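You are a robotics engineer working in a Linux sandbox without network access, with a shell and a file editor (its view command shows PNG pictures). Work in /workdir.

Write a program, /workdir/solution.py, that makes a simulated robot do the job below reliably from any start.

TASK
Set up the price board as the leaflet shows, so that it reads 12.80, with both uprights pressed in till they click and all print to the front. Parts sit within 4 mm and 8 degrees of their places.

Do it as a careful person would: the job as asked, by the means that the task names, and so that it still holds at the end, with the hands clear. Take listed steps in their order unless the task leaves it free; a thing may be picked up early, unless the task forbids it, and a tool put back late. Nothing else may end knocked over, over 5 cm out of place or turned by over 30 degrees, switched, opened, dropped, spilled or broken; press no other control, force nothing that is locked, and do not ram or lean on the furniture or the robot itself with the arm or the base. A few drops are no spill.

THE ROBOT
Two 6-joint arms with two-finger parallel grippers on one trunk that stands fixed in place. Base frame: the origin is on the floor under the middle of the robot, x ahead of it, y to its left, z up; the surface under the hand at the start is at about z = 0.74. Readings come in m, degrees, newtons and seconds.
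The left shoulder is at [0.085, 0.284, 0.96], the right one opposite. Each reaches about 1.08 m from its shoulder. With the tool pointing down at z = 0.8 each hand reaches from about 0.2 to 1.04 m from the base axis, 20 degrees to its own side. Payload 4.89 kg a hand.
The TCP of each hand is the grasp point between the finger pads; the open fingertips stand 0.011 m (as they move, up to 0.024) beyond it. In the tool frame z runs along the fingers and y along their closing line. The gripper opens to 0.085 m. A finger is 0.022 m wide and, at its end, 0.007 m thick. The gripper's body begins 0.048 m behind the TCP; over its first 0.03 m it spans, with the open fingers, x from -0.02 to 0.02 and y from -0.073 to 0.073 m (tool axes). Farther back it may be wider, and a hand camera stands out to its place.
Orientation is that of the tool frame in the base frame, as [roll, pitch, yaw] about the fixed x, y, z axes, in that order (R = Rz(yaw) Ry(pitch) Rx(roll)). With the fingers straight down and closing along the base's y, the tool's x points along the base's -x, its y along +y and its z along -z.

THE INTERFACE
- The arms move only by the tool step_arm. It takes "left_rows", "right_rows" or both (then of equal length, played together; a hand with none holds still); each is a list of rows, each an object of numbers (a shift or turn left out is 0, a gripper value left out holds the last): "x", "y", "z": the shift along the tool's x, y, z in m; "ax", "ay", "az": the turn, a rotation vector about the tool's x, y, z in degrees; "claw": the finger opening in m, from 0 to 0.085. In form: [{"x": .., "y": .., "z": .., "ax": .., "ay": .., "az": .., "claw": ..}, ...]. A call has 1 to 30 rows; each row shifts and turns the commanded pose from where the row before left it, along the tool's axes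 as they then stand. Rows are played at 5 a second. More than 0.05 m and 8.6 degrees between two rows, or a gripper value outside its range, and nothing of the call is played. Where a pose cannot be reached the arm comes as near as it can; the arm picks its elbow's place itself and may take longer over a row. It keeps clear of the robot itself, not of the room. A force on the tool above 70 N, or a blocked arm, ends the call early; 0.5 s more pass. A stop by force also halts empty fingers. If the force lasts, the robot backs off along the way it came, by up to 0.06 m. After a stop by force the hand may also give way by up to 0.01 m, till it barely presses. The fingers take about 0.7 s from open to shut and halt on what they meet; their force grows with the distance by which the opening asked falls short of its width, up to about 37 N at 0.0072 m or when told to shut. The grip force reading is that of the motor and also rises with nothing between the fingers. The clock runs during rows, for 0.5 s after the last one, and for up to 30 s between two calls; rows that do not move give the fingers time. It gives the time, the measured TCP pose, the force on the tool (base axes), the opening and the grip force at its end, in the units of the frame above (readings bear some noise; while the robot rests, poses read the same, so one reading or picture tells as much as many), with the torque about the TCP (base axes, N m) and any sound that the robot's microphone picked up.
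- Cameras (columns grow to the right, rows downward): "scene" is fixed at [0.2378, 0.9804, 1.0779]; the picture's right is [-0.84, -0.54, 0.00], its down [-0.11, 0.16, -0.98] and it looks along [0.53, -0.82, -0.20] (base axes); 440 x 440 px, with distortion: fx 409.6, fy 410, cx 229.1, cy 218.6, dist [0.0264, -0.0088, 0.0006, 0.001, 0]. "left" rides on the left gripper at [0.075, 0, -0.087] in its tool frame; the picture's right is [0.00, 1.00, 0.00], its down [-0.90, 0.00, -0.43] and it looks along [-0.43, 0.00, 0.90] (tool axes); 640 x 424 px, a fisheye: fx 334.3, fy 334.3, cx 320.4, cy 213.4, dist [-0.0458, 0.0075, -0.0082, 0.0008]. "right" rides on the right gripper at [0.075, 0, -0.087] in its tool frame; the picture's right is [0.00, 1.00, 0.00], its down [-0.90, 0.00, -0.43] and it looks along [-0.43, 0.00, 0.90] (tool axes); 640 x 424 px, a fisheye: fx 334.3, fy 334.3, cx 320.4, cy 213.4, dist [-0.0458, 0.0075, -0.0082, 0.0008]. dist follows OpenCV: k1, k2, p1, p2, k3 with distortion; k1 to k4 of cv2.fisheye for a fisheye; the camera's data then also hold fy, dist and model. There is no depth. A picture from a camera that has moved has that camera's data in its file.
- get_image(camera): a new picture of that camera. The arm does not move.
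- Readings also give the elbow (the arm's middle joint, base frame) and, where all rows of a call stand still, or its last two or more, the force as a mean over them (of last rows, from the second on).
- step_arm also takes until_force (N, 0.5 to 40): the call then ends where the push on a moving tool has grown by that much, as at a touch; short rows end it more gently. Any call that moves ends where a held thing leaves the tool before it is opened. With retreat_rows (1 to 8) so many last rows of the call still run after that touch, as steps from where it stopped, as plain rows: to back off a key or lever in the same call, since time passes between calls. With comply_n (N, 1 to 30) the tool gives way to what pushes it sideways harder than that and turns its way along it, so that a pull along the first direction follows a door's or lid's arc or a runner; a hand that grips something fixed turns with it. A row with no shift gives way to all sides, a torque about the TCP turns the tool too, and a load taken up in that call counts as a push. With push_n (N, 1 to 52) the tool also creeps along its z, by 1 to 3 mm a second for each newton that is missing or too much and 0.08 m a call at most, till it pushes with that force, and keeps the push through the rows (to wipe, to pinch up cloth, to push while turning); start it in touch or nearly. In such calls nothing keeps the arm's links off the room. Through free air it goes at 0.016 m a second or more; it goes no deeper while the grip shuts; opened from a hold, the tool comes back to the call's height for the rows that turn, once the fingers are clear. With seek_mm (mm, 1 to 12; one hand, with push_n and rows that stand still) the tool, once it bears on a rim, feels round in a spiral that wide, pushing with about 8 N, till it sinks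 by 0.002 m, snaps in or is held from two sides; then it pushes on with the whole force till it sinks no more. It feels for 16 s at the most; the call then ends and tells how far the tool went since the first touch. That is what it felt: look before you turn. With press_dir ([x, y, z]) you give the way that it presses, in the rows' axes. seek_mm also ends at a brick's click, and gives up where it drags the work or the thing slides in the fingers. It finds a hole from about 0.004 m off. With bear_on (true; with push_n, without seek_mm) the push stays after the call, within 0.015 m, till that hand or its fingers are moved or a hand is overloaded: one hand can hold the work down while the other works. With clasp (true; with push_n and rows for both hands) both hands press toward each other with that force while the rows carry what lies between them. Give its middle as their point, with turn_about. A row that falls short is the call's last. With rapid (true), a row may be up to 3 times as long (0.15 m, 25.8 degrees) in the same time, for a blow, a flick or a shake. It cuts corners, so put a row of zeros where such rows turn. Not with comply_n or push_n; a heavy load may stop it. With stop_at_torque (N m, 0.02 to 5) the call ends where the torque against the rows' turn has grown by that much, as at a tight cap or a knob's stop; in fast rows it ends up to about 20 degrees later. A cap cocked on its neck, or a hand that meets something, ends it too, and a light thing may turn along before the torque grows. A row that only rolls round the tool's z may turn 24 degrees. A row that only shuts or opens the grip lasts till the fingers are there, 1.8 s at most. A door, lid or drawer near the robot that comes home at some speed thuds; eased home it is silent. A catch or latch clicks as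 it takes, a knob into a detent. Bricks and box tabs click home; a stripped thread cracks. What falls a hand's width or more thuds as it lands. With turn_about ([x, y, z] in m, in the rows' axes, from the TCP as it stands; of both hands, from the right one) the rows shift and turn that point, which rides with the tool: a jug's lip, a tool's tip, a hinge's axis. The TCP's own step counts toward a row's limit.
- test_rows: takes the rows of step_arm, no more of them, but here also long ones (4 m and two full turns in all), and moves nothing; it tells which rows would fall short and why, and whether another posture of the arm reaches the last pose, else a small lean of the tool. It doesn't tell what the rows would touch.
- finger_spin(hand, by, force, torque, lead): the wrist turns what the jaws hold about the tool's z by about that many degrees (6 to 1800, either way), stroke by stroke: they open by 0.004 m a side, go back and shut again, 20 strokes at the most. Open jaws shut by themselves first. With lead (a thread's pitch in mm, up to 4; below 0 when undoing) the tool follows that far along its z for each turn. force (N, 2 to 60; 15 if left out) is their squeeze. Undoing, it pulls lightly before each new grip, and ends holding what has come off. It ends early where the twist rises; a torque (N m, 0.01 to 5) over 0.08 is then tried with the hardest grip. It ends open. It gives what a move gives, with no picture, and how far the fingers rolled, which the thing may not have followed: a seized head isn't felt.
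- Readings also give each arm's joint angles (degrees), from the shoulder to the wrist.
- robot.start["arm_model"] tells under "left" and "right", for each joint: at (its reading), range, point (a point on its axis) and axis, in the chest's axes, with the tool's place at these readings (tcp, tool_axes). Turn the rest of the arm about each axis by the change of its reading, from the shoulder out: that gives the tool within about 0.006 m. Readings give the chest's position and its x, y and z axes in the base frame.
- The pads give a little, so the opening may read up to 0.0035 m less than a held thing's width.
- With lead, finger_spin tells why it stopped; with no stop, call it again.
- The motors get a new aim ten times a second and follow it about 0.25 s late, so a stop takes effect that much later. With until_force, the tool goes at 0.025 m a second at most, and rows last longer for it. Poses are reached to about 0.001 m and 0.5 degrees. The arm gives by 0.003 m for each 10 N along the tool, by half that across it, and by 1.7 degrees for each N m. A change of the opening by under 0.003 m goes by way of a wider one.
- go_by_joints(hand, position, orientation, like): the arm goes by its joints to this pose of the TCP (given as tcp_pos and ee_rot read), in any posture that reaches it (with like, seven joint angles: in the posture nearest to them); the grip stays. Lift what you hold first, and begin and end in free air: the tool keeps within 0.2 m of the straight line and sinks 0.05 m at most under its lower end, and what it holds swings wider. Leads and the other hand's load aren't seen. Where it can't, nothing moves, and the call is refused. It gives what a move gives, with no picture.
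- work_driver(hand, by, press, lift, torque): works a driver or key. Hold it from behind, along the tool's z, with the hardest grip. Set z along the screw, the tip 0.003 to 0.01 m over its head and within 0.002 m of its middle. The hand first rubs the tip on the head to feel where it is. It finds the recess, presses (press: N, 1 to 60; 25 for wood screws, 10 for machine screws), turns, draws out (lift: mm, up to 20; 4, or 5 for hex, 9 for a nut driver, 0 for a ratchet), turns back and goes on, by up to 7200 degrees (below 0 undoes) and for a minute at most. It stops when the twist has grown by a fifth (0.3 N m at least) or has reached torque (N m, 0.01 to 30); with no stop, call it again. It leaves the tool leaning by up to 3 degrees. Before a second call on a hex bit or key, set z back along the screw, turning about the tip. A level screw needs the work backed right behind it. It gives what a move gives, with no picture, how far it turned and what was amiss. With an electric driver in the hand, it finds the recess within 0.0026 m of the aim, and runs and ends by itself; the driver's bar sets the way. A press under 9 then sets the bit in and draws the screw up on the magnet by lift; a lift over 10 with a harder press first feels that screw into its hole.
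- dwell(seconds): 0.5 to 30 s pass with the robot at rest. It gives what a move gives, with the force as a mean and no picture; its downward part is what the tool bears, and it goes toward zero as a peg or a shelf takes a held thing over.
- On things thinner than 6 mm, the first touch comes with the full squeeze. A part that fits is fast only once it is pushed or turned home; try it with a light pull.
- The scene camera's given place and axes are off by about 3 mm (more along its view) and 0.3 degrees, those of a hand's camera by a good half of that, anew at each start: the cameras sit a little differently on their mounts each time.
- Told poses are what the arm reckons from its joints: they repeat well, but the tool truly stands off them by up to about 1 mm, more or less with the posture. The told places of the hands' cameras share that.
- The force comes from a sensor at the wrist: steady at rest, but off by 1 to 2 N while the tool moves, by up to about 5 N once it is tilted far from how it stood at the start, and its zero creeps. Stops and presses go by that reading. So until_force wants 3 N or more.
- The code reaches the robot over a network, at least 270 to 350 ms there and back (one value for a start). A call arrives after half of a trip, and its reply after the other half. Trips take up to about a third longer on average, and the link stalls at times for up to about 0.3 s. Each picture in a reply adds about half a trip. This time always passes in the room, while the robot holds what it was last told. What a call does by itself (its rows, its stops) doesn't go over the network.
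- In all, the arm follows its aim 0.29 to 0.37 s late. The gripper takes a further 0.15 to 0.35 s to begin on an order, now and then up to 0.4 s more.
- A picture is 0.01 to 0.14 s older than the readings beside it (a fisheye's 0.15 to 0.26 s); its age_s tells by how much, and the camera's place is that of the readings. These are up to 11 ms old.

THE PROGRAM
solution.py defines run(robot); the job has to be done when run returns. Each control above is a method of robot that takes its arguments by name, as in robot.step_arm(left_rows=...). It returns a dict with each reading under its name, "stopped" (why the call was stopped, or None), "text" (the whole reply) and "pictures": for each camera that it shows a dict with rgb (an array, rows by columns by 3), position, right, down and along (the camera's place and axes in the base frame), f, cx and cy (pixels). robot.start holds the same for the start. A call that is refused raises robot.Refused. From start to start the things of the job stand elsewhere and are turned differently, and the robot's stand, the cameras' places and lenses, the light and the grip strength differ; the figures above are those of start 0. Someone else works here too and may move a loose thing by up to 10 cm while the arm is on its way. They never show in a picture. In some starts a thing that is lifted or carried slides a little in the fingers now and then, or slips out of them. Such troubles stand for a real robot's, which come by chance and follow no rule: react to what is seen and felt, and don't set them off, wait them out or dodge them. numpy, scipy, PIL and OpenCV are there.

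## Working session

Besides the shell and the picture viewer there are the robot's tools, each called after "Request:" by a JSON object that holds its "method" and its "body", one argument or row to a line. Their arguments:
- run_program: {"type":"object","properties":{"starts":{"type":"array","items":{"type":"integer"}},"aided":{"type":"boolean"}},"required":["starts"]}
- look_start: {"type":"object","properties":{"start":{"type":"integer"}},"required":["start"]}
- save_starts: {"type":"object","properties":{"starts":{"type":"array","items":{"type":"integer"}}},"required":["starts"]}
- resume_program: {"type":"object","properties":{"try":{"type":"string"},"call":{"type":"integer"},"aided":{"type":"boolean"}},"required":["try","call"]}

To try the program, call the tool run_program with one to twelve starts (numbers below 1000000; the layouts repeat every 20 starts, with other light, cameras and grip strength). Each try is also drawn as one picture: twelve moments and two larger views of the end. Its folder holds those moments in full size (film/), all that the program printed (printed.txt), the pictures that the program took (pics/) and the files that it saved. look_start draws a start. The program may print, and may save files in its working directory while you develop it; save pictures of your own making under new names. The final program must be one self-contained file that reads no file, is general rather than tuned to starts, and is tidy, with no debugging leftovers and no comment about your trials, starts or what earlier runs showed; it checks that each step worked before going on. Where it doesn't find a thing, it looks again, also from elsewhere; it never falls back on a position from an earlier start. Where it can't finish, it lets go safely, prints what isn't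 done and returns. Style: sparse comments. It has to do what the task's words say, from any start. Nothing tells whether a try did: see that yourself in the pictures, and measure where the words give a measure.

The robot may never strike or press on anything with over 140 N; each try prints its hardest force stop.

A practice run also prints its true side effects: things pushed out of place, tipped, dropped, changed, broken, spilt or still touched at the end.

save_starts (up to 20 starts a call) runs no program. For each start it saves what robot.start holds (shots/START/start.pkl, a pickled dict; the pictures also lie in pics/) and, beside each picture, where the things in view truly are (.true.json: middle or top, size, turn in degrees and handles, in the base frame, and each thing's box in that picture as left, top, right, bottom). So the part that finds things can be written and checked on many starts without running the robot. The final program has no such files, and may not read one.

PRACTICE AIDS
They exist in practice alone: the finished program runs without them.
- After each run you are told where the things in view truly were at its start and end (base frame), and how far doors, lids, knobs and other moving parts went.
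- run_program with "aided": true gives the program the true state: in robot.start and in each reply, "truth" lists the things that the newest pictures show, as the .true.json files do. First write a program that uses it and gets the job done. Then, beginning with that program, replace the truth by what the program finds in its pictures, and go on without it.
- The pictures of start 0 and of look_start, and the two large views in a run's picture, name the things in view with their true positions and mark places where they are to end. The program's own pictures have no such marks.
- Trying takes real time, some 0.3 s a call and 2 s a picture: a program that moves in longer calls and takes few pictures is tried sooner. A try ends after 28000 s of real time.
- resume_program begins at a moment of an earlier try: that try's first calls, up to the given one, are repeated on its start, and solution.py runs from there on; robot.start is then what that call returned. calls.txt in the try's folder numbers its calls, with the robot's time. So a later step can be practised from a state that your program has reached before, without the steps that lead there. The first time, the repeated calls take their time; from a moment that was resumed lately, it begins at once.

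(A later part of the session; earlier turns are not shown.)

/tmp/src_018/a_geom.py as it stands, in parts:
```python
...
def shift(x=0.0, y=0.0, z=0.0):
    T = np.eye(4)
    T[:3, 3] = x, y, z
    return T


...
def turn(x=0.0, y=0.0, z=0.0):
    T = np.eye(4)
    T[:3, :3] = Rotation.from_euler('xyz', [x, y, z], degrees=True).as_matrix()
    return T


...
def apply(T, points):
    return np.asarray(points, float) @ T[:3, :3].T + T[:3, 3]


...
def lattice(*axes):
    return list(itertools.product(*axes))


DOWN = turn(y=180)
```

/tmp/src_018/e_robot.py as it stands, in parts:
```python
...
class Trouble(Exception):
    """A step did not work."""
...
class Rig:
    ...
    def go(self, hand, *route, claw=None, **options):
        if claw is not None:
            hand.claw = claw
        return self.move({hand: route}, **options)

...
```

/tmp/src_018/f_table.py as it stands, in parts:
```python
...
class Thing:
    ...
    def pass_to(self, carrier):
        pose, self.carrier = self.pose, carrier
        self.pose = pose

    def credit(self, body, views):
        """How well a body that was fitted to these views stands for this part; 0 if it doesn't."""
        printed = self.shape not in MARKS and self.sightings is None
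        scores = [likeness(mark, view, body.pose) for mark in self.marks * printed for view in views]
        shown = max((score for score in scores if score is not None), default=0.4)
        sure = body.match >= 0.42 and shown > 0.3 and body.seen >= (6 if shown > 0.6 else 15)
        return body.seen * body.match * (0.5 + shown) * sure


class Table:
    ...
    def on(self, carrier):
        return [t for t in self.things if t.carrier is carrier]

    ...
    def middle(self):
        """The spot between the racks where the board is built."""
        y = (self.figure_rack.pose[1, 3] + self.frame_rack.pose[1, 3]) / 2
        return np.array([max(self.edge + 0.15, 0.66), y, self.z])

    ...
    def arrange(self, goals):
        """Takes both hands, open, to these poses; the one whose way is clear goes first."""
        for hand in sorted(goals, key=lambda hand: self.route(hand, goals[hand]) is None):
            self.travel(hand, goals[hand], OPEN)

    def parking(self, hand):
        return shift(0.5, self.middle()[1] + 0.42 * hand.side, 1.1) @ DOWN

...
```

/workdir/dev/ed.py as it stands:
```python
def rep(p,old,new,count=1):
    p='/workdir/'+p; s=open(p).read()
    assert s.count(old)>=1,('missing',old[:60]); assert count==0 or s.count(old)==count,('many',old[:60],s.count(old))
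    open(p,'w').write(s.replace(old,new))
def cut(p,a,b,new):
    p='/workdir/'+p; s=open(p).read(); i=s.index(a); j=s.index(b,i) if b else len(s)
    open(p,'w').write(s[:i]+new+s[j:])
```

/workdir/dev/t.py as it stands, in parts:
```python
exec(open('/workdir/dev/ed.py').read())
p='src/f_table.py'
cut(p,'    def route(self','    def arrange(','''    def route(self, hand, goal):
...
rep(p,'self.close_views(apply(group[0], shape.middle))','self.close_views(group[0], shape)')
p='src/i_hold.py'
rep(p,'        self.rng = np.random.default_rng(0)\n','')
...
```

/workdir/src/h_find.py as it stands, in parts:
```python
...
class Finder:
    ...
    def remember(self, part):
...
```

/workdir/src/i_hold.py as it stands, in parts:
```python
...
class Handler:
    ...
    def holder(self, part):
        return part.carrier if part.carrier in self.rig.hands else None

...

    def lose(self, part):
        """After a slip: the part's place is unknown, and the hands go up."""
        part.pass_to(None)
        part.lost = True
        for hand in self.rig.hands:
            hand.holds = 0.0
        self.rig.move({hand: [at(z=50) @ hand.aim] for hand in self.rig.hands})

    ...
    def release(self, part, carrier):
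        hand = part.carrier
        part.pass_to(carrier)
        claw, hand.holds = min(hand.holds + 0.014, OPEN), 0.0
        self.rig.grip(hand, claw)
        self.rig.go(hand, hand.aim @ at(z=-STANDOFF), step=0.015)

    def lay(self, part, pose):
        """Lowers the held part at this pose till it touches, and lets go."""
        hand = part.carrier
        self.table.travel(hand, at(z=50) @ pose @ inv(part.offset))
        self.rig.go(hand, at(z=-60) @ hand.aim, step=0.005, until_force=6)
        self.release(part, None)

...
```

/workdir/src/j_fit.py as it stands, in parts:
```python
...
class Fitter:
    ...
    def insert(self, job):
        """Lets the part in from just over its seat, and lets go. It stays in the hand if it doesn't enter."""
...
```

```bash
cd /workdir && cat src/j_fit.py src/k_run.py; cat dev/dbg.py dev/e10.py dev/e9.py dev/drop.py
```

```text
# ---------------------------------------------------------------- fitting the parts

PRICE = '1280'
SEAT = 16
UPRIGHT_TOP = SEAT + 200
HOVER = 12


@dataclasses.dataclass
class Fitting:
    """Where a part goes (mm, in the base's frame), and from where that is watched: (bearing, rise, distance)."""
    part: Thing
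    seat: tuple
    mouth: float
    eyes: list
    mates: list = ()
    clicks: bool = False
    clicked: bool = False
    stuck: bool = False
    hand: Hand = None

    @property
    def depth(self):
        return self.mouth - self.seat[2]

    def high(self, grip):
        """The height over the seat at which the part is clear of it, however far it has slid in this grip."""
        return self.depth + 15 + max(sag(grip.pose, np.eye(4), self.part.shape) / MM, 30)


class Fitter:
    def __init__(self, table):
        self.table, self.rig = table, table.rig
        self.finder = Finder(table)
        self.handler = Handler(table, self.finder)

    def learn_prints(self, rack, hand):
        """Notes the print of the plates in a rack."""
        table = self.table
        for bearing, aim in lattice((0, 15, -15), (-0.02, 0.12)):
            view = table.overlook(hand, apply(rack.pose, (0, aim, 0.04)), (bearing,), 0.2)
            if view is None or not table.confirm(rack, [view]):
                table.locate(rack, hand)
                continue
            for part in [part for part in table.on(rack) if not part.marks]:
                width, thickness, height = part.shape.size / MM
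                low = 30 if part is table.star else 16 * (rack is table.figure_rack)
                points = face_points((0, -thickness / 2, (low + height) / 2), (width - 6, 0, height - low - 6))
                points = points[part.shape.distance(points) < MM]
                seen = view.clear(apply(part.pose, points), table.solids(but=[part]))
                if seen.mean() > 0.8:
                    part.marks = [Mark(points[seen], np.array([0, -1, 0]), shades(view, apply(part.pose, points[seen])))]
            if all(part.marks for part in table.on(rack)):
                return
        raise Trouble(f'the {rack.name} could not be seen from near')

    def read_tiles(self):
        """The tiles by their figures."""
        tiles = self.table.tiles
        lines = [np.vstack([np.linspace(a, b, 30) for stroke in strokes for a, b in zip(stroke, stroke[1:])])
                 for strokes in STROKES.values()]
        scores = np.array([[np.corrcoef(np.exp(-cdist(mark.points[:, ::2] / MM, line).min(1) ** 2 / 12), -mark.shades[:, 1])[0, 1]
                            for mark in (tile.marks[0] for tile in tiles)] for line in lines])
        order = linear_sum_assignment(-scores)[1]
        if scores[range(len(lines)), order].min() < 0.5:
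            raise Trouble('the figures could not be read')
        for figure, i in zip(STROKES, order):
            tiles[i].name = f'tile {figure}'
        return {figure: tiles[i] for figure, i in zip(STROKES, order)}

    def fittings(self):
        """The leaflet's steps, in their order."""
        table, tiles = self.table, self.read_tiles()
        low, side = [(25, 25, 230), (40, 30, 230), (10, 20, 250)], [(75, 25, 265), (90, 28, 280), (60, 25, 300)]
        front, near = [(12, 15, 270), (25, 20, 270), (0, 25, 270)], [(20, 22, 230), (35, 25, 230), (5, 25, 250)]
        row = zip([tiles[figure] for figure in PRICE] + [table.unit], SLOTS)
        return [Fitting(tile, (x, STRIP_Y, SEAT), STRIP_TOP, low) for tile, x in row][::-1] \
            + [Fitting(upright, (x, SOCKET_Y, SEAT), SOCKET_TOP, side, clicks=True)
               for upright, x in zip(table.uprights, (SOCKET_X, -SOCKET_X))] \
            + [Fitting(part, (0, SOCKET_Y, z), UPRIGHT_TOP, front, table.uprights)
               for part, z in ((table.name_panel, 84), (table.offer_panel, 158), (table.rail, UPRIGHT_TOP - 16))] \
            + [Fitting(table.star, (0, SOCKET_Y, UPRIGHT_TOP - 10), UPRIGHT_TOP + 6, near, [table.rail])]

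    def seat(self, job):
        """Where the part is to end, going by the parts that it fits into."""
        pose = self.table.base.pose @ at(*job.seat)
        if len(job.mates) == 2:
            ends = sorted(apply(inv(pose), [apply(mate.pose, (0, 0, 0.195)) for mate in job.mates]).tolist())
            middle, way = np.mean(ends, axis=0), np.subtract(ends[1], ends[0])
            return pose @ planar(*middle[:2], np.arctan2(way[1], way[0]) / DEG, 0)
        if job.mates:
            x, y, yaw = flat(inv(pose) @ job.mates[0].pose)
            return pose @ planar(x, y, wrap(yaw, 180), 0)
        return pose

    def twin(self, job, hand, grip):
        """The part's turn about its height, if it has no front, that makes this grip easiest at the seat."""
        ways = [turn()] + [turn(z=180)] * (job.part.shape in MARKS)
        return min(ways, key=lambda way: strain(hand, self.seat(job) @ way @ grip.pose))

    def merit(self, job, hand, grip, need=0.002):
        """The cost of fitting the part with this grip, and a function that checks that it can be done."""
        if job.part.sightings is not None or grip.width > 2 * job.part.shape.size.min():
            return np.inf, None
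        tool = self.seat(job) @ self.twin(job, hand, grip) @ grip.pose
        path = [tool, tool @ at(z=-STANDOFF), tool, at(z=job.high(grip)) @ tool]
        return strain(hand, tool), lambda: self.table.passable(hand, path, need, width=grip.width + 0.014, but=[job.part], arms=False)

    def serves(self, job, hand, grip):
        cost, check = self.merit(job, hand, grip, -0.001)
        return cost < HANDOVER_COST + 1 and check()

    def eye_pose(self, hand, target, bearing, rise, distance):
        """The tool pose for a look at the target from the board's front, this far round to the hand's own side."""
        bearing = yaw_of(self.table.base.pose) - FACING - bearing * hand.side
        eye = target + turn(y=rise, z=bearing)[:3, :3] @ (-distance * MM, 0, 0)
        return self.rig.viewpoint(hand, eye, target + 0.03 * UP, bearing)

    def watch(self, job, hand, grip=None, choice=0):
        """Brings the other hand's camera to where it sees the part go in, out of the way of a hand with this grip."""
        table, observer = self.table, self.rig.other(hand)
        target = apply(table.base.pose, np.multiply((*job.seat[:2], job.mouth), MM))
        tools = [self.seat(job) @ at(z=z) @ self.twin(job, hand, grip) @ grip.pose
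                 for z in ((job.depth + HOVER, job.high(grip), 0) if grip else ())]
        eyes = job.eyes[choice % len(job.eyes):] + job.eyes[:choice % len(job.eyes)]
        for eye in eyes + lattice((50, 75, 100, 0), (25, 40), (280, 340)):
            goal = self.eye_pose(observer, target, *eye)
            sightline = np.array([(goal @ observer.mount)[:3, 3], target])
            clear = observer.reaches(goal) and not any(
                gripper_shape(grip.width).hides(*np.split(apply(inv(tool), sightline), 2))[0] for tool in tools[:1])
            for tool in tools:
                with hand.supposing(tool):
                    clear = clear and table.room(observer, goal, OPEN) > 0.012
            if clear and apart(goal, observer.aim)[0] < 0.01:
                return True
            observer.claw = OPEN
            if clear and table.visit(observer, goal):
                return True
        return False

    def sight(self, job, trust=1.1):
        """Measures the part and what it goes into with both cameras. Tells whether all of them were made out."""
        others = {self.table.base: self.table.steady_base()}
        others.update({mate: Body(mate.shape, mate.pose, (0.8, 0.8, 0.7, 0.4, 0.4, 0.7), reach=6) for mate in job.mates})
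        views = [self.rig.look(hand) for hand in self.rig.hands]
        return bool(self.handler.measure_part(job.part, views, [job.part.pose, self.seat(job)], others, trust))

    def offset(self, job):
        """The part's bottom corners from the seat's: the greatest way aside, and the heights of its two ends, in mm."""
        half = job.part.shape.size[0] / 2
        ends = np.array([(-half, 0, 0), (half, 0, 0)])
        off = (apply(inv(self.seat(job)) @ job.part.pose, ends) - ends) / MM
        return np.linalg.norm(off[:, :2], axis=1).max(), off[:, 2]

    def engaged(self, job):
        aside, heights = self.offset(job)
        return aside < 6 and heights.max() < job.depth - 4 and apart(self.seat(job), job.part.pose)[1] < 10

    def bring(self, job, height, force):
        """Moves the held part to this height over its seat. Tells whether something stopped it."""
        hand = job.part.carrier
        goal = self.seat(job) @ at(z=height) @ inv(job.part.offset) @ hand.lag()
        return self.rig.go(hand, goal, step=0.005, spin=2, until_force=force)

    def line_up(self, job, attempt):
        """Carries the held part to just over its seat. Tells whether it is seen there."""
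        table, rig, handler, part = self.table, self.rig, self.handler, job.part
        hand = part.carrier
        part.offset = part.offset @ self.twin(job, hand, handler.hold_on(part))
        table.travel(hand, self.seat(job) @ at(z=job.high(handler.hold_on(part))) @ inv(part.offset))
        if not self.watch(job, hand, handler.hold_on(part), attempt):
            raise Trouble('its place cannot be watched')
        if not self.sight(job):
            handler.sight_held(part)
            if not table.confirm(table.base, [rig.look(rig.other(hand))]):
                table.locate(table.base, rig.other(hand))
            return False
        for _ in range(3 * self.serves(job, hand, handler.hold_on(part))):
            if self.bring(job, job.depth + HOVER, 8):
                rig.go(hand, at(z=20) @ hand.aim)
            if not self.sight(job):
                return False
            aside, heights = self.offset(job)
            if aside < 2 and np.abs(heights - job.depth - HOVER).max() < 4:
                return True
        return False

    def insert(self, job):
        """Lets the part in from just over its seat, and lets go. It stays in the hand if it doesn't enter."""
        rig, hand = self.rig, job.part.carrier
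        rig.clicked = False
        stopped = self.bring(job, job.depth + 4, 8)
        for depth in (11, 32)[:1 + (job.depth > 50)]:
            stopped = stopped or self.bring(job, job.depth - depth, 10)
            if not (self.sight(job, 1.4) and self.engaged(job) or rig.clicked):
                rig.go(hand, at(z=depth + 25) @ hand.aim, step=0.01)
                return
        if stopped:
            rig.go(hand, at(z=-self.offset(job)[1].max() - 5) @ hand.aim, step=0.003, until_force=12)
        else:
            self.bring(job, -5, 10)
        if job.clicks and not rig.clicked:
            rig.go(hand, at(z=-12) @ hand.aim, step=0.003, until_force=20)
        job.clicked, job.stuck, job.hand = job.clicks and rig.clicked, False, hand
        rig.go(hand, at(z=max(hand.force[2], 0) * 0.3) @ hand.aim, settle=1)
        self.handler.release(job.part, self.table.base)

    def press(self, job, hand):
        """Presses on the part's top with the shut fingers, at its higher end."""
        table, rig, part = self.table, self.rig, job.part
        heights = self.offset(job)[1]
        x = np.clip((heights[1] - heights[0]) * 30, -70, 70) * (len(job.mates) == 2)
        top = apply(part.pose, (x * MM, 0, part.shape.bounds[1, 2]))
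        tools = [shift(*top) @ turn(z=yaw_of(table.base.pose) + yaw) @ DOWN @ shift(z=-tip_depth(0)) for yaw in (0, 180, 90, -90)]
        table.park(rig.other(hand))
        for tool in sorted(tools, key=lambda tool: apart(tool, hand.aim)[1]):
            if table.passable(hand, [at(z=z) @ tool for z in (-heights.max(), 30)], 0.001, width=0.0, but=[part]):
                table.travel(hand, at(z=30) @ tool, 0.0)
                rig.clicked = False
                rig.go(hand, at(z=-heights.max() - 12) @ tool, step=0.003, until_force=25 if job.clicks else 14)
                job.clicked |= job.clicks and rig.clicked
                rig.go(hand, at(z=50) @ tool)
                rig.grip(hand, 0.02)
                return

    def finish(self, job):
        """Looks at the part that was let go, and presses it home if need be. Tells whether it sits."""
        part, hand = job.part, job.hand or self.rig.right
        part.pass_to(self.table.base)
        for presses in range(4):
            seen = not presses and self.sight(job) or any(self.watch(job, hand, None, k) and self.sight(job) for k in range(2))
            if not seen or not self.engaged(job):
                part.pass_to(None)
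                part.lost = True
                return False
            height = self.offset(job)[1].max()
            if job.clicked or height < (3.5 if presses else 2.8) and (presses or not job.clicks):
                return True
            if presses < 3:
                self.press(job, hand)
        job.stuck = True
        return False

    def fit_part(self, job):
        handler, part = self.handler, job.part
        merit, problem, attempts = functools.partial(self.merit, job), 'it did not go in', itertools.count()
        self.finder.remember(part)
        for _ in range(30):
            hand = handler.holder(part)
            try:
                if part.lost:
                    self.finder.seek(part, [self.seat(job) @ at(z=z) for z in np.arange(0, job.depth, 15)])
                    handler.recognise(part)
                elif not hand and part.sightings is None and self.engaged(job) and not job.stuck:
                    if self.finish(job):
                        return
                elif not hand:
                    handler.take(part, merit, lambda hand, grip: self.serves(job, hand, grip) and self.watch(job, hand, grip))
                elif part.sightings is not None:
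                    handler.inspect(part)
                elif not self.serves(job, hand, handler.hold_on(part)):
                    handler.hand_over(part, merit)
                elif self.line_up(job, next(attempts)):
                    self.insert(job)
            except Dropped:
                handler.lose(part)
            except Trouble as trouble:
                problem = trouble
        raise Trouble(f'the {part.name} is not fitted: {problem}')

    def clear_rail(self):
        """Lays the top rail on the frame rack, out of the base's way."""
        table, handler, rail = self.table, self.handler, self.table.rail
        home = table.frame_rack.pose @ at(*RAIL_HOME) @ shift(*RAIL.middle)

        def place():
            swing = turn(z=wrap(yaw_of(home) - yaw_of(rail.pose), 180))
            return shift(*home[:3, 3]) @ swing @ shift(*-apply(rail.pose, RAIL.middle)) @ rail.pose

        def merit(hand, grip):
            tool = place() @ grip.pose
            return 0, lambda: table.passable(hand, [at(z=z) @ tool for z in (3, 50)], 0.001, width=0.04, but=[rail], arms=False)

        self.finder.remember(rail)
        for _ in range(12):
            try:
< truncated lines 289-298 >
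...the top rail could not be moved out of the way')

    def misplaced(self, jobs):
        """Looks at the whole board from the front. Gives the parts that are not seen in their places."""
        table, rig = self.table, self.rig
        target = apply(table.base.pose, (0, 0, 0.14))
        for hand in rig.hands:
            table.park(hand)
        for hand in rig.hands:
            goals = (self.eye_pose(hand, target, *eye) for eye in lattice((30, 45, 60), (20, 35), (360, 300)))
            hand.claw = OPEN
            any(table.drive(hand, table.route(hand, goal)) for goal in goals)
        bodies = {job.part: Body(job.part.shape, job.part.pose, (1.5,) * 6, reach=4) for job in jobs}
        bodies[table.base] = table.steady_base()
        table.measure([rig.look(hand) for hand in rig.hands], bodies)
        table.base.pose = bodies[table.base].pose
        for job in jobs:
            job.part.pose = bodies[job.part].pose
        return [job.part for job in jobs
                if bodies[job.part].match < 0.3 or apart(job.part.pose, table.base.pose @ at(*job.seat))[0] > 0.004]

    def let_go(self):
        """Lays whatever is still held on the table behind the board, and takes the hands away."""
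        table = self.table
        for part in [part for hand in self.rig.hands for part in table.on(hand)]:
            way = table.middle() + (0.18, 0, 0) - apply(part.pose, part.shape.middle)
            way[2] = table.z - apply(part.pose, part.shape.skin)[:, 2].min()
            try:
                table.park(self.rig.other(part.carrier))
                self.handler.lay(part, shift(*way) @ part.pose)
            except Dropped:
                self.handler.lose(part)
        table.arrange({hand: table.parking(hand) for hand in self.rig.hands})


# ---------------------------------------------------------------- the job

def place_base(table, fitter):
    mover = BaseMover(table)
    for _ in range(14):
        if mover.in_place():
            return
        if mover.rail_in_the_way():
            fitter.clear_rail()
        else:
            mover.step()
    raise Trouble('the base could not be turned to the front')


def run(robot):
    table = Table(Rig(robot))
    fitter = Fitter(table)
    undone = ['all parts']
    try:
        table.survey()
        place_base(table, fitter)
        fitter.learn_prints(table.figure_rack, table.rig.left)
        fitter.learn_prints(table.frame_rack, table.rig.right)
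        jobs = fitter.fittings()
        for i, job in enumerate(jobs):
            undone = [job.part.name for job in jobs[i:]]
            fitter.fit_part(job)
        undone = []
        undone = [part.name for part in fitter.misplaced(jobs)]
    except (Trouble, robot.Refused) as trouble:
        print('Stopped:', trouble)
    if table.edge is not None:
        try:
            fitter.let_go()
        except (Trouble, robot.Refused) as trouble:
            print('The hands are not clear:', trouble)
    print('Not in place: ' + ', '.join(undone) if undone else 'The price board is set up.')

import pickle, time as _time, traceback
np.set_printoptions(precision=1,suppress=True,linewidth=200)
SHOTS=[]; CASES=[]; G={}
def log(*a): print('%4d'%G['rig'].reply['time'] if 'rig' in G else '',*a)
def d6(A,B): return untwist(inv(A)@B)/np.repeat([MM,DEG],3)
def wrapm(cls,name):
    def deco(f):
        old=getattr(cls,name); setattr(cls,name,lambda self,*a,**k:f(old,self,*a,**k))
    return deco
@wrapm(Table,'__init__')
def _(old,self,rig): old(self,rig); G['rig']=rig; G['table']=self
@wrapm(Rig,'look')
def _(old,self,hand,*a,**k):
    v=old(self,hand,*a,**k); t=G['table']; v.no=len(SHOTS)
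    for th in self.reply.get('truth',{}).get('things',[]) if isinstance(self.reply.get('truth'),dict) else self.reply.get('truth',[]): G.setdefault('truth',{}).setdefault(th['name'],[]).append((len(SHOTS),th))
    SHOTS.append(dict(hand=hand.name,rgb=v.rgb.astype(np.uint8),focal=v.focal,centre=v.centre,dist=v.dist,pose=v.pose.copy(),mend=hand.mend.copy(),
       tools={h.name:(h.pose.copy(),h.width) for h in self.hands},joints={h.name:self.reply[h.name+'_joint angles'] for h in self.hands},t=self.reply['time'],tag=G.get('tag',''),edge=t.edge,
       things=[(x.name,x.pose if x in t.known() else None,getattr(x.carrier,'name',None)) for x in t.things]))
    return v
@wrapm(Rig,'take')
def _(old,self,reply):
    old(self,reply)
    ex=[l.split('; the commanded')[0] for l in reply['text'].split('\n') if not l.startswith(('left','right','chest','time','truth')) and l.strip() and 'as much as was asked' not in l and 'stops so far' not in l and 'picture' not in l.lower()]
    if reply.get('stopped'): G['stop']=(reply['stopped'][:60],[(h.pose.copy(),h.force) for h in self.hands])
    if ex: log('!!',' | '.join(ex)[:160],[(h.pose[:3,3]/MM).round().tolist()+[round(h.width/MM,1)] for h in self.hands])
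def _tinit(self,*a): Exception.__init__(self,*a); log('TROUBLE',*a)
Trouble.__init__=_tinit
@wrapm(Table,'measure')
def _(old,self,views,bodies,*a,**k):
    r=old(self,views,bodies,*a,**k); G.setdefault('meas',[]).append((bodies,[getattr(v,'no',-1) for v in views])); return r
def meas():
    if not G['meas']: return ''
    bs,nos=max(G['meas'],key=lambda m:list(m[0].values())[-1].seen*list(m[0].values())[-1].match)
    return '#%s '%nos[0]+' '.join('%s %.2f/%d'%(t.name[:2],b.match,b.seen) for t,b in bs.items())
def f1(v): return '['+' '.join('%.1f'%x for x in np.ravel(v))+']'
@wrapm(Thing,'credit')
def _(old,self,body,views):
    G['like']=max([G.get('like',-1)]+[s for s in [likeness(m,v,body.pose) for m in self.marks for v in views] if s is not None]); return old(self,body,views)
@wrapm(Fitter,'sight')
def _(old,self,job,*a,**k):
    G['meas']=[]; G['like']=-1; p=job.part.pose; G['tag']='sight '+job.part.name; r=old(self,job,*a,**k)
    m=d6(p,job.part.pose)
    log('  sight' if r else '  NOSIGHT',meas(),'L%.2f'%G['like'],'MOVED '+f1(m) if np.abs(m).max()>2 else '','at',f1(d6(self.seat(job),job.part.pose))); return r
@wrapm(Fitter,'watch')
def _(old,self,job,hand,*a):
    r=old(self,job,hand,*a)
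    if not r: log('  NOWATCH')
    return r
@wrapm(Handler,'sight_held')
def _(old,self,part):
    G['meas']=[]; G['like']=-1; p=part.pose; G['tag']='held '+part.name; old(self,part); log('  held',meas(),'L%.2f'%G['like'],f1(d6(p,part.pose)))
@wrapm(Fitter,'bring')
def _(old,self,job,h,f):
    r=old(self,job,h,f)
    if r or h<0: log('  bring',h,bool(r),f1(d6(self.seat(job),job.part.pose)))
    return r
@wrapm(Fitter,'fit_part')
def _(old,self,job):
    G['tag']='ref '+job.part.name; G['job']=job; log('PART',job.part.name,'call',G['calls']); save_state(job); old(self,job)
@wrapm(Fitter,'press')
def _(old,self,job,hand): log('  PRESS',self.offset(job)); old(self,job,hand)
@wrapm(Fitter,'misplaced')
def _(old,self,jobs):
    G['meas']=[]; G['tag']='final'; r=old(self,jobs); log('final',meas()); log(f1([apart(j.part.pose,self.table.base.pose@at(*j.seat))[0]/MM for j in jobs])); return r
@wrapm(Handler,'close_on')
def _(old,self,hand,part,grip):
    G['tag']='take '+part.name; G['stop']=None; r=old(self,hand,part,grip); g=grip.pose
    if not r and G['stop']: log('  stop',G['stop'][0],f1(d6(part.pose@g,G['stop'][1][hand.side<0][0])),[f1(x[1]) for x in G['stop'][1]])
    log('  close',r,hand.name,'w %.1f/%.1f'%(hand.width/MM,grip.width/MM),'feels'*int(grip.feels),'c','xyz'[np.abs(g[:3,1]).argmax()],'d',f1(g[:3,2]),f1(g[:3,3]/MM),'world',f1(hand.pose[:3,2]),'off',f1(d6(part.pose@g,hand.pose)[:3]) if r else ''); return r
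@wrapm(Handler,'meet')
def _(old,self,part,visits):
    t0=_time.process_time(); r=old(self,part,visits); log('  meet',len(visits),r,[(h.pose[:3,3]/MM,h.pose[:3,2]) for h in self.rig.hands],'%.0fs'%(_time.process_time()-t0)); return r
@wrapm(Handler,'recognise')
def _(old,self,part):
    if part.sightings is None: return []
    sc=[[likeness(m,v,p@w) for m in part.marks for v,p in part.sightings] for w in turnings(part.shape)]
    r=old(self,part); log('  recognise',len(r),[[round(float(s),2) for s in row if s is not None] for row in sc]); return r
@wrapm(Finder,'seek')
def _(old,self,part,*a):
    G['tag']='seek '+part.name; case=dict(name=part.name,index=self.table.things.index(part),first=len(SHOTS),before=[v.no for v in self.before],vacated=self.vacated[0],likely=list(a[0]) if a else [],marks=[(m.points,m.normal,m.shades) for m in part.marks],tries=[])
    CASES.append(case); t0=_time.process_time(); old(self,part,*a); case['pose']=part.pose
    log('  found',apply(part.pose,part.shape.middle)/MM,'up',part.pose[2,:3].round(2).tolist(),'%.0fs'%(_time.process_time()-t0))
@wrapm(Finder,'pin_down')
def _(old,self,part,views,region,poses):
    G['meas']=[]; r=old(self,part,views,region,poses); CASES[-1]['tries'].append(([v.no for v in views],poses,r[0].pose)); log('  pin',meas(),'region %.2f %.2f'%(region(poses[:1])[0],region(r[0].pose[None])[0]),apply(r[0].pose,part.shape.middle)/MM); return r
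@wrapm(Handler,'nudge')
def _(old,self,part): log('  NUDGE'); old(self,part)
@wrapm(BaseMover,'step')
def _(old,self): log('base',flat(self.base.pose)*[1000,1000,1]); old(self)
def dump(): pickle.dump(SHOTS,open('shots.pkl','wb')); pickle.dump(dict(cases=CASES,states=G.get('states'),truth=G.get('truth'),marks=[[(m.points,m.normal,m.shades) for m in t.marks] for t in G['table'].things]),open('cases.pkl','wb'))
class Counter:
    def __init__(s,r): s._r=r; G['calls']=0
    def __getattr__(s,n):
        v=getattr(s._r,n)
        if n in ('step_arm','get_image','dwell','go_by_joints','test_rows'):
            def f(*a,**k): G['calls']+=1; return v(*a,**k)
            return f
        return v
def save_state(job):
    t=G['table']
    G.setdefault('states',{})[G['calls']]=dict(job=t.things.index(job.part),edge=t.edge,
      things=[(x.name,x.pose,t.things.index(x.carrier) if x.carrier else None,[(m.points,m.normal,m.shades) for m in x.marks]) for x in t.things],
      hands=[{k:v for k,v in h.__dict__.items()} for h in t.rig.hands])
def load_state(robot,run,call):
    S=pickle.load(open('/workdir/runs/%s/cases.pkl'%run,'rb'))['states'][call]
    rig=Rig.__new__(Rig); rig.robot=robot; rig.reply=dict(robot.start,time=robot.start.get('time',0)); rig.clicked=False; rig.hands=[]
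    for d in S['hands']: h=Hand.__new__(Hand); h.__dict__.update(d); rig.hands.append(h)
    rig.left,rig.right=rig.hands; t=Table(rig); t.edge=S['edge']
    for x,(n,p,c,ms) in zip(t.things,S['things']): x.name=n; x.carrier=None; x.offset=p; x.marks=[Mark(*m) for m in ms]
    for x,(n,p,c,ms) in zip(t.things,S['things']): x.pass_to(None if c is None else t.things[c])
    f=Fitter(t); jobs=f.fittings(); i=[j.part for j in jobs].index(t.things[S['job']])
    return t,f,jobs,i
_run=run
def run(robot):
    robot=Counter(robot)
    try: _run(robot)
    except Exception: print(traceback.format_exc()[-900:])
    dump(); log('cpu %.0f'%_time.process_time())
    print((' '*100+'\n')*22)
# practice only: lets each listed part go once while it is carried to its seat
DROP=dict(parts=None,done=set(),rng=None,now=False,share=(0.25,0.95))
@wrapm(Fitter,'line_up')
def _(old,self,job,attempt):
    if DROP['rng'] is None: DROP['rng']=np.random.default_rng(int(self.rig.robot.start.get('pictures',{}).get('left',{}).get('f',1)*1e3)%100000+DROP.get('seed',0))
    DROP['now']=id(job) not in DROP['done'] and (DROP['parts'] is None or any(k in job.part.name for k in DROP['parts'])); DROP['done'].add(id(job))
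    return old(self,job,attempt)
@wrapm(Rig,'play')
def _(old,self,paths,**o):
    h=list(paths)[0]
    if DROP['now'] and h.holds and len(paths)==1:
        DROP['now']=False; p=paths[h]; k=max(1,int(len(p)*DROP['rng'].uniform(*DROP['share'])))
        old(self,{h:p[:k]}); w=h.holds; h.holds=0; h.claw=w+0.004; old(self,{h:p[k:k+2]+[p[min(k+1,len(p)-1)]]}); log('DROP at',f1(h.pose[:3,3]/MM))
        h.claw=0.0; old(self,{h:[h.aim]}); h.holds=w; self.check_holds(); return old(self,{h:p[k+2:] or p[-1:]})
    return old(self,paths,**o)
@wrapm(Fitter,'fit_part')
def _(old,self,job):
    try: old(self,job)
    except Trouble:
        log('FAILED',job.part.name); self.table.doubts=[]
        if self.handler.holder(job.part) or job.clicks or job.part is self.table.rail or job.part is self.table.name_panel: raise
DROP['parts']=['panel','rail','star']; DROP['seed']=1; DROP['share']=(0.1,0.95)
# practice only: lets each listed part go once while it is carried to its seat
DROP=dict(parts=None,done=set(),rng=None,now=False,share=(0.25,0.95))
@wrapm(Fitter,'line_up')
def _(old,self,job,attempt):
    if DROP['rng'] is None: DROP['rng']=np.random.default_rng(int(self.rig.robot.start.get('pictures',{}).get('left',{}).get('f',1)*1e3)%100000+DROP.get('seed',0))
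    DROP['now']=id(job) not in DROP['done'] and (DROP['parts'] is None or any(k in job.part.name for k in DROP['parts'])); DROP['done'].add(id(job))
    return old(self,job,attempt)
@wrapm(Rig,'play')
def _(old,self,paths,**o):
    h=list(paths)[0]
    if DROP['now'] and h.holds and len(paths)==1:
        DROP['now']=False; p=paths[h]; k=max(1,int(len(p)*DROP['rng'].uniform(*DROP['share'])))
        old(self,{h:p[:k]}); w=h.holds; h.holds=0; h.claw=w+0.004; old(self,{h:p[k:k+2]+[p[min(k+1,len(p)-1)]]}); log('DROP at',f1(h.pose[:3,3]/MM))
        h.claw=0.0; old(self,{h:[h.aim]}); h.holds=w; self.check_holds(); return old(self,{h:p[k+2:] or p[-1:]})
    return old(self,paths,**o)
@wrapm(Fitter,'fit_part')
def _(old,self,job):
    try: old(self,job)
    except Trouble:
        log('FAILED',job.part.name); self.table.doubts=[]
        if self.handler.holder(job.part) or job.clicks or job.part is self.table.rail or job.part is self.table.name_panel: raise
# practice only: lets each listed part go once while it is carried to its seat
DROP=dict(parts=None,done=set(),rng=None,now=False,share=(0.25,0.95))
@wrapm(Fitter,'line_up')
def _(old,self,job,attempt):
    if DROP['rng'] is None: DROP['rng']=np.random.default_rng(int(self.rig.robot.start.get('pictures',{}).get('left',{}).get('f',1)*1e3)%100000+DROP.get('seed',0))
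    DROP['now']=id(job) not in DROP['done'] and (DROP['parts'] is None or any(k in job.part.name for k in DROP['parts'])); DROP['done'].add(id(job))
    return old(self,job,attempt)
@wrapm(Rig,'play')
def _(old,self,paths,**o):
    h=list(paths)[0]
    if DROP['now'] and h.holds and len(paths)==1:
        DROP['now']=False; p=paths[h]; k=max(1,int(len(p)*DROP['rng'].uniform(*DROP['share'])))
        old(self,{h:p[:k]}); w=h.holds; h.holds=0; h.claw=w+0.004; old(self,{h:p[k:k+2]+[p[min(k+1,len(p)-1)]]}); log('DROP at',f1(h.pose[:3,3]/MM))
        h.claw=0.0; old(self,{h:[h.aim]}); h.holds=w; self.check_holds(); return old(self,{h:p[k+2:] or p[-1:]})
    return old(self,paths,**o)
@wrapm(Fitter,'fit_part')
def _(old,self,job):
    try: old(self,job)
    except Trouble:
        log('FAILED',job.part.name); self.table.doubts=[]
        if self.handler.holder(job.part) or job.clicks or job.part is self.table.rail or job.part is self.table.name_panel: raise
```

```bash
cd /workdir && sed -n 283,302p src/j_fit.py; cat dev/ed.py; cat dev/fk.py; cat mc.sh; cat dev/mc.py
```

```text
            tool = place() @ grip.pose
            return 0, lambda: table.passable(hand, [at(z=z) @ tool for z in (3, 50)], 0.001, width=0.04, but=[rail], arms=False)

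        self.finder.remember(rail)
        for _ in range(12):
            try:
                if rail.lost:
                    self.finder.seek(rail)
                elif not handler.holder(rail):
                    handler.take(rail, merit)
                else:
                    handler.lay(rail, place())
                    return self.finder.seek(rail) if rail.fallen else table.locate(rail, self.rig.right)
            except Dropped:
                handler.lose(rail)
        raise Trouble('the top rail could not be moved out of the way')

    def misplaced(self, jobs):
        """Looks at the whole board from the front. Gives the parts that are not seen in their places."""
        table, rig = self.table, self.rig
def rep(p,old,new,count=1):
    p='/workdir/'+p; s=open(p).read()
    assert s.count(old)>=1,('missing',old[:60]); assert count==0 or s.count(old)==count,('many',old[:60],s.count(old))
    open(p,'w').write(s.replace(old,new))
def cut(p,a,b,new):
    p='/workdir/'+p; s=open(p).read(); i=s.index(a); j=s.index(b,i) if b else len(s)
    open(p,'w').write(s[:i]+new+s[j:])
exec(open('/workdir/dev/fake.py').read())
import sys
def fakefit(rig,t):
    f=Fitter(t); f.read_tiles=lambda:dict(zip('871024',t.tiles)); f.sight=lambda *a,**k:True
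    t.locate=lambda *a:None
    h=f.handler
    oc=h.close_on
    def close_on(hand,part,grip):
        rig.grip=lambda hh,c:(setattr(hh,'claw',c),setattr(hh,'width',max(c,grip.width) if c==0 else c))
        g=grip.pose; LOG.append('%s:%s c%s d%s p%s'%(part.name[:6],hand.name[0],np.round(g[:3,1]).astype(int),g[:3,2].round(1),(g[:3,3]/MM).round()))
        return oc(hand,part,grip)
    h.close_on=close_on
    def play(paths,**o):
        for hh,p in paths.items():
            if np.isnan(hh.posture(np.array(p))[0]).any() or hh.posture(np.array(p))[0][:,2].min()<3: raise Exception('unreachable')
            hh.pose=hh.aim=p[-1]; hh.width=max(hh.claw,hh.holds)
            rig.rows=getattr(rig,'rows',0)+len(p)
    rig.play=play
    def finish(job): job.part.pose=f.seat(job); return True
    f.finish=finish
    h.sight_held=lambda p:None
    f.finder.remember=lambda part:(f.finder.tour(),setattr(f.finder,'vacated',(part.pose,part.shape)))
    ow=f.watch
    def watch(job,hand,*a):
        r=ow(job,hand,*a); o=rig.other(hand); e=apply(inv(t.base.pose),(o.pose@o.mount)[:3,3])/MM-np.array([*job.seat[:2],job.mouth])
        LOG.append('  watch %s:%s b%.0f r%.0f d%.0f'%(job.part.name[:4],r,np.degrees(np.arctan2(e[0],-e[1])),np.degrees(np.arcsin(e[2]/np.linalg.norm(e))),np.linalg.norm(e))); return r
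    f.watch=watch
    return f
LOG=[]
if __name__=='__main__':
  for n in eval(sys.argv[1]):
    rig,t=world(n); m=BaseMover(t); t0=time.time(); f=fakefit(rig,t); LOG.clear()
    try:
        if m.rail_in_the_way(): f.clear_rail(); t.rail.pose=planar(*flat(t.rail.pose),0.748)
        t.base.pose=planar(*m.stand()[0],0.74)
        jobs=f.fittings()
        for job in jobs: f.fit_part(job)
        f.let_go()
    except Trouble as e: print('TROUBLE',e)
    print(n,'%.1fs'%(time.time()-t0),rig.rows); 
    for l in LOG: 
        k=l.split(':',1)
        if l not in globals().setdefault('SEEN',set()): print('   ',l); SEEN.add(l)
#!/bin/bash
cd /workdir; export OMP_NUM_THREADS=1 OPENBLAS_NUM_THREADS=1
timeout ${T:-560} python3 dev/mc.py "list($1)[0::2]" $2 > /tmp/mc0.txt 2>&1 &
timeout ${T:-560} python3 dev/mc.py "list($1)[1::2]" $2 > /tmp/mc1.txt 2>&1; wait
# planning check: a part lies somewhere after a fall; perception is taken as perfect
import sys; ARGS=sys.argv[1:]; sys.argv=sys.argv[:1]; __name__='x'
exec(open('/workdir/dev/fk.py').read())
import traceback
PIC=dict(rgb=np.zeros((424,640,3),np.uint8),f=334.3,cx=320,cy=213,dist=[-0.0458,0.0075,-0.0082,0.0008],model='fisheye')
def likeness(mark,view,pose):
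    to_eye = apply(inv(pose), view.pose[:3, 3]) - mark.points.mean(0)
    if mark.normal @ to_eye < 0.4 * np.linalg.norm(to_eye) or view.clear(apply(pose, mark.points[::5])).mean() < 0.5: return None
    return 0.9 if apart(pose,view.true)[1]<5 else 0.1
def rest(t,part,rng,where):
    sh=part.shape; solids=[s for s in t.solids(but=[part]) if np.linalg.norm(s[0][:2,3]-where[:2])<0.4]
    pts=sh.skin[np.linspace(0,len(sh.skin)-1,150).astype(int)]
    def pen(P):
        w=carry(P,pts); least=w[...,2].min(1)-t.z
        for T,s in solids: least=np.minimum(least,s.distance(apply(inv(T),w)).min(1))
        return least
    def depth(P): return min([gap(P,sh,*s) for s in solids]+[1])
    sides=[T for T in Rotation.create_group('O').as_matrix() if np.abs(T[2])@sh.size<0.03]
    for _ in range(50):
        P=shift(where[0]+rng.normal()*.04,where[1]+rng.normal()*.04,t.z+0.3)@turn(z=rng.uniform(0,360)); P[:3,:3]=P[:3,:3]@sides[rng.integers(len(sides))]; P=P@shift(*-sh.middle)
        Ps=np.array([shift(z=-d)@P for d in np.arange(0,0.31,0.002)]); k=np.argmax(pen(Ps)<0.001); P=Ps[max(k-1,0)]
        for lap in range(25):
            Q=scatter(np.tile(P,(80,1,1)),np.array((1.5,1.5,1.5,2,2,2))*(1 if lap<18 else .3),sh.middle,rng); Q[0]=P
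            c=carry(Q,sh.middle[None])[:,0,2]+1e3*np.maximum(-pen(Q),0); P=Q[c.argmin()]
        if apply(P,sh.middle)[2]<t.z+0.065 and depth(P)>-0.0008 and t.holds(apply(P,sh.middle)-(0.03,0,0)): return P
def setup(seed):
    rng=np.random.default_rng(seed); n=int(rng.integers(20)); rig,t=world(n); m=BaseMover(t); f=fakefit(rig,t); LOG.clear()
    t.base.pose=planar(*m.stand()[0],0.74)
    if floor_gap(flat(t.base.pose),m.obstacles())<0.02 or n==17: t.rail.pose=t.frame_rack.pose@at(*RAIL_HOME)
    jobs=f.fittings(); i=int(rng.integers(len(jobs))) if len(ARGS)<2 else int(rng.choice(eval(ARGS[1]))); job=jobs[i]; part=job.part
    for j in jobs[:i]: j.part.pass_to(t.base); j.part.pose=f.seat(j)
    if not part.marks:
        w,th,h=part.shape.size/MM; low=30 if part is t.star else 16*(i<5); pts=face_points((0,-th/2,(low+h)/2),(w-6,0,h-low-6)); part.marks=[Mark(pts[part.shape.distance(pts)<MM],np.array([0,-1,0]))]
    a,b=part.pose[:3,3],f.seat(job)[:3,3]; P=rest(t,part,rng,a+(b-a)*rng.uniform(0,1))
    ways=turnings(part.shape); S=dict(way=ways[rng.integers(len(ways))])
    def look(h):
        v=View(PIC,h.pose@h.mount,[(x.pose,gripper_shape(x.width)) for x in rig.hands]); v.true=part.pose@S['way']; return v
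    rig.look=look
    def seek(p,likely=()):
        t.doubts=[(P,p.shape)]; f.finder.tour(); p.pose=P; vs=f.finder.close_views(P,p.shape); LOG.append('views %d'%len(vs))
        if len(vs)<2: raise Exception('no close views')
        for v in vs: v.screens+=t.solids()
        p.lost,p.fallen,t.doubts=False,True,[]; p.sightings=[(v,P) for v in vs]
    f.finder.seek=seek
    def held(p):
        LOG.append('meet')
        if p.sightings is not None: p.sightings+=[(look(h),p.pose) for h in rig.hands]
    f.handler.sight_held=held
    oslides=f.handler.slides
    def slides(p): S['moves']=oslides(p); return S['moves']
    f.handler.slides=slides; onudge=f.handler.nudge
    def nudge(p):
        nonlocal P
        og=rig.go
        def go(h,*r,**k):
            if k.get('until_force'): og(h,at(z=8)@r[0]); return 'touch'
            if k.get('step')==0.006: S['move']=r[0][:3,3]-h.aim[:3,3]
            return og(h,*r,**k)
        rig.go=go
        try: onudge(p)
        finally: rig.go=og
        LOG.append('nudge%s'%(S['move'][:2]/MM).round()); P=shift(*S['move'])@P
        Ps=[at(z=-d)@P for d in range(60)]
        P=next((Q for Q in Ps if apply(Q,p.shape.skin)[:,2].min()<t.z+0.0007 or min(gap(Q,p.shape,*s) for s in t.solids())<0.0007),P)
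    f.handler.nudge=nudge
    def rem(p): f.finder.tour(); p.pass_to(None); p.lost=True
    f.finder.remember=rem
    return n,rig,t,f,job,P
def _ti(self,*a):
    Exception.__init__(self,*a); LOG.append('T:'+a[0][:40])
    if sum(l.startswith('T:') for l in LOG)>3: raise Exception('gave up')
Trouble.__init__=_ti
if ARGS:
  for seed in eval(ARGS[0]):
    n,rig,t,f,job,P=setup(seed); t0=time.time()
    if P is None: continue
    try: f.fit_part(job); r='ok'
    except Exception as e: r='FAIL '+repr(e)[:50]
    L=[l.split(' c')[0].split(':')[-1] if not l.startswith('T:') else l for l in LOG if 'watch' not in l[:8]]
    print(seed,'L%d'%n,job.part.name,(apply(P,job.part.shape.middle)/MM).round(),P[2,:3].round(1),r,'%.0fs'%(time.time()-t0),' '.join(dict.fromkeys(L)) if r!='ok' else ' '.join(L),flush=True)
def plan_view(t,hl=(),s=0.9,extra=[]):
    im=np.full((int(760*s),int(1100*s),3),255,np.uint8); P=lambda p:(int((0.6-p[1])*1000*s),int((1.15-p[0])*1000*s))
    items=[(x.pose,x.shape,(0,0,255) if x in hl else (90,90,90)) for x in t.known()]+[(h.pose,gripper_shape(h.width),(255,100,0)) for h in t.rig.hands]+extra
    for T,sh,c in items:
        for b in sh.boxes: cv2.polylines(im,[cv2.convexHull(np.array([P(p) for p in apply(T,lattice(*b.T))]))],True,c,1)
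    for h in t.rig.hands: cv2.polylines(im,[np.array([P(p) for p in h.wrist(h.pose)])],False,(255,100,0),2)
    return im
```

View /workdir/start0/pics/000_scene.png

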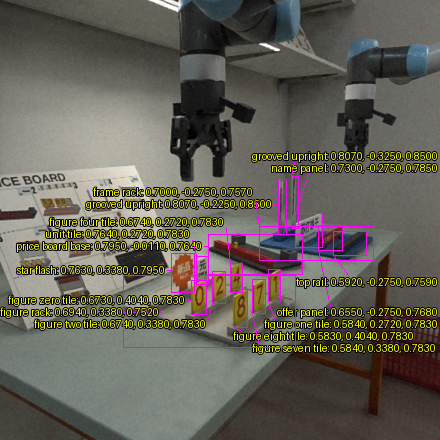

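```bash
cd /workdir && cp -r src /tmp/src_023 && python3 - <<'E'
import sys; sys.path.insert(0,'dev')
from ed import *
rep('src/j_fit.py',"""        merit, problem, attempts = functools.partial(self.merit, job), 'it did not go in', itertools.count()
        self.finder.remember(part)
        for _ in range(30):
            hand = handler.holder(part)
""","""        merit, problems, attempts = functools.partial(self.merit, job), ['it did not go in'], itertools.count()
        self.finder.remember(part)
        for _ in range(30):
            hand = handler.holder(part)
""")
rep('src/j_fit.py',"""                problem = trouble
        raise Trouble(f'the {part.name} is not fitted: {problem}')
""","""                problems.append(trouble)
                if len(problems) > 5:
                    break
                if part.fallen and not handler.holder(part):
                    part.lose()
        raise Trouble(f'the {part.name} is not fitted: {problems[-1]}')
""")
rep('src/f_table.py',"""    def credit(self, body, views):""","""    def lose(self):
        self.pass_to(None)
        self.lost = True

    def credit(self, body, views):""")
rep('src/j_fit.py',"""                part.pass_to(None)
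                part.lost = True
""","""                part.lose()
""")
rep('src/i_hold.py',"""            part.pass_to(None)
            part.lost = True
""","""            part.lose()
""")
rep('src/i_hold.py',"""        part.pass_to(None)
        part.lost = True
""","""        part.lose()
""",2)
rep('src/i_hold.py',"""    def lose(self, part):
        \"\"\"After a slip""","""    def after_slip(self, part):
        \"\"\"After a slip""")
rep('src/i_hold.py',"After a slip: the part's place is unknown, and the hands go up.","The part's place is unknown, and the hands go up.")
rep('src/j_fit.py',"handler.lose(","handler.after_slip(",0)
cut('src/j_fit.py',"    def let_go(self):",None,'''    def put_down(self, part):
        """Lays the held part on the table near the board."""
        table = self.table
        for x, yaw in lattice((0.18, 0.12, 0.24, -0.12), (0, 90, -90, 180)):
            pose = shift(*table.middle() + (x, 0, 0)) @ turn(z=yaw) @ DOWN @ part.offset
            try:
                return self.handler.lay(part, shift(z=table.z - apply(pose, part.shape.skin)[:, 2].min()) @ pose)
            except Dropped:
                return self.handler.after_slip(part)
            except Trouble:
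                continue
        self.rig.go(part.carrier, shift(z=table.z - part.carrier.aim[2, 3]) @ part.carrier.aim, step=0.005, until_force=6)
        self.handler.release(part, None)

    def let_go(self):
        """Puts down whatever is still held, and takes the hands away."""
        for hand in self.rig.hands:
            for part in self.table.on(hand):
                self.put_down(part)
        self.table.arrange({hand: self.table.parking(hand) for hand in self.rig.hands})
''')
rep('src/k_run.py',"""    except (Trouble, robot.Refused) as trouble:
        print('Stopped:', trouble)""","""    except Exception as trouble:
        print('Stopped:', trouble)""")
rep('src/k_run.py',"""        except (Trouble, robot.Refused) as trouble:""","""        except Exception as trouble:""")
rep('dev/dbg.py',"""def _tinit(self,*a):""","""_print=print
def print(*a,**k):
    import sys
    if a and a[0] in ('Stopped:','The hands are not clear:') and not isinstance(a[1],Trouble): _print(traceback.format_exc()[-900:])
    _print(*a,**k)
def _tinit(self,*a):""")
E
grep -n "lose" src/*.py dev/*.py; ./mk.sh e10; python3 -c "import solution"; python3 dev/fk.py "[0]" | head -5
```

```text
src/b_shapes.py:68:        """Points all over the boxes, closer together on the small ones."""
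src/e_robot.py:160:                    if not np.allclose(A, B)]
src/f_table.py:35:    def lose(self):
src/h_find.py:30:    def close_views(self, pose, shape):
src/h_find.py:92:            views = self.close_views(group[0], shape)
src/i_hold.py:78:        part.lose()
src/i_hold.py:170:        part.lose()
src/i_hold.py:172:    def close_on(self, hand, part, grip):
src/i_hold.py:208:        if self.close_on(hand, part, grip):
src/i_hold.py:214:            part.lose()
src/i_hold.py:335:        if self.close_on(taker, part, grip):
src/j_fit.py:235:                part.lose()
src/j_fit.py:273:                    part.lose()
dev/dbg.py:71:@wrapm(Handler,'close_on')
dev/dbg.py:75:    log('  close',r,hand.name,'w %.1f/%.1f'%(hand.width/MM,grip.width/MM),'feels'*int(grip.feels),'c','xyz'[np.abs(g[:3,1]).argmax()],'d',f1(g[:3,2]),f1(g[:3,3]/MM),'world',f1(hand.pose[:3,2]),'off',f1(d6(part.pose@g,hand.pose)[:3]) if r else ''); return r
dev/fk.py:7:    oc=h.close_on
dev/fk.py:8:    def close_on(hand,part,grip):
dev/fk.py:12:    h.close_on=close_on
dev/mc.py:40:        t.doubts=[(P,p.shape)]; f.finder.tour(); p.pose=P; vs=f.finder.close_views(P,p.shape); LOG.append('views %d'%len(vs))
dev/mc.py:41:        if len(vs)<2: raise Exception('no close views')
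dev/t.py:80:cut(p,'    def close_views(','    def rough_poses(','''    def close_views(self, pose, shape):
dev/t.py:102:rep(p,'self.close_views(apply(group[0], shape.middle))','self.close_views(group[0], shape)')
dev/t.py:109:cut(p,'    def choose(self','    def close_on(','''    def likely_grips(self, part, pose):
dev/t.py:209:rep('dev/mc.py','close_views(apply(P,p.shape.middle))','close_views(P,p.shape)')
0 14.8s 1723
      watch unit:True b10 r20 d250
    unit t:l c[0 1 0] d[ 0.  0. -1.] p[ 0.  0. 59.]
      watch unit:True b25 r25 d230
      watch figu:True b10 r20 d250
```

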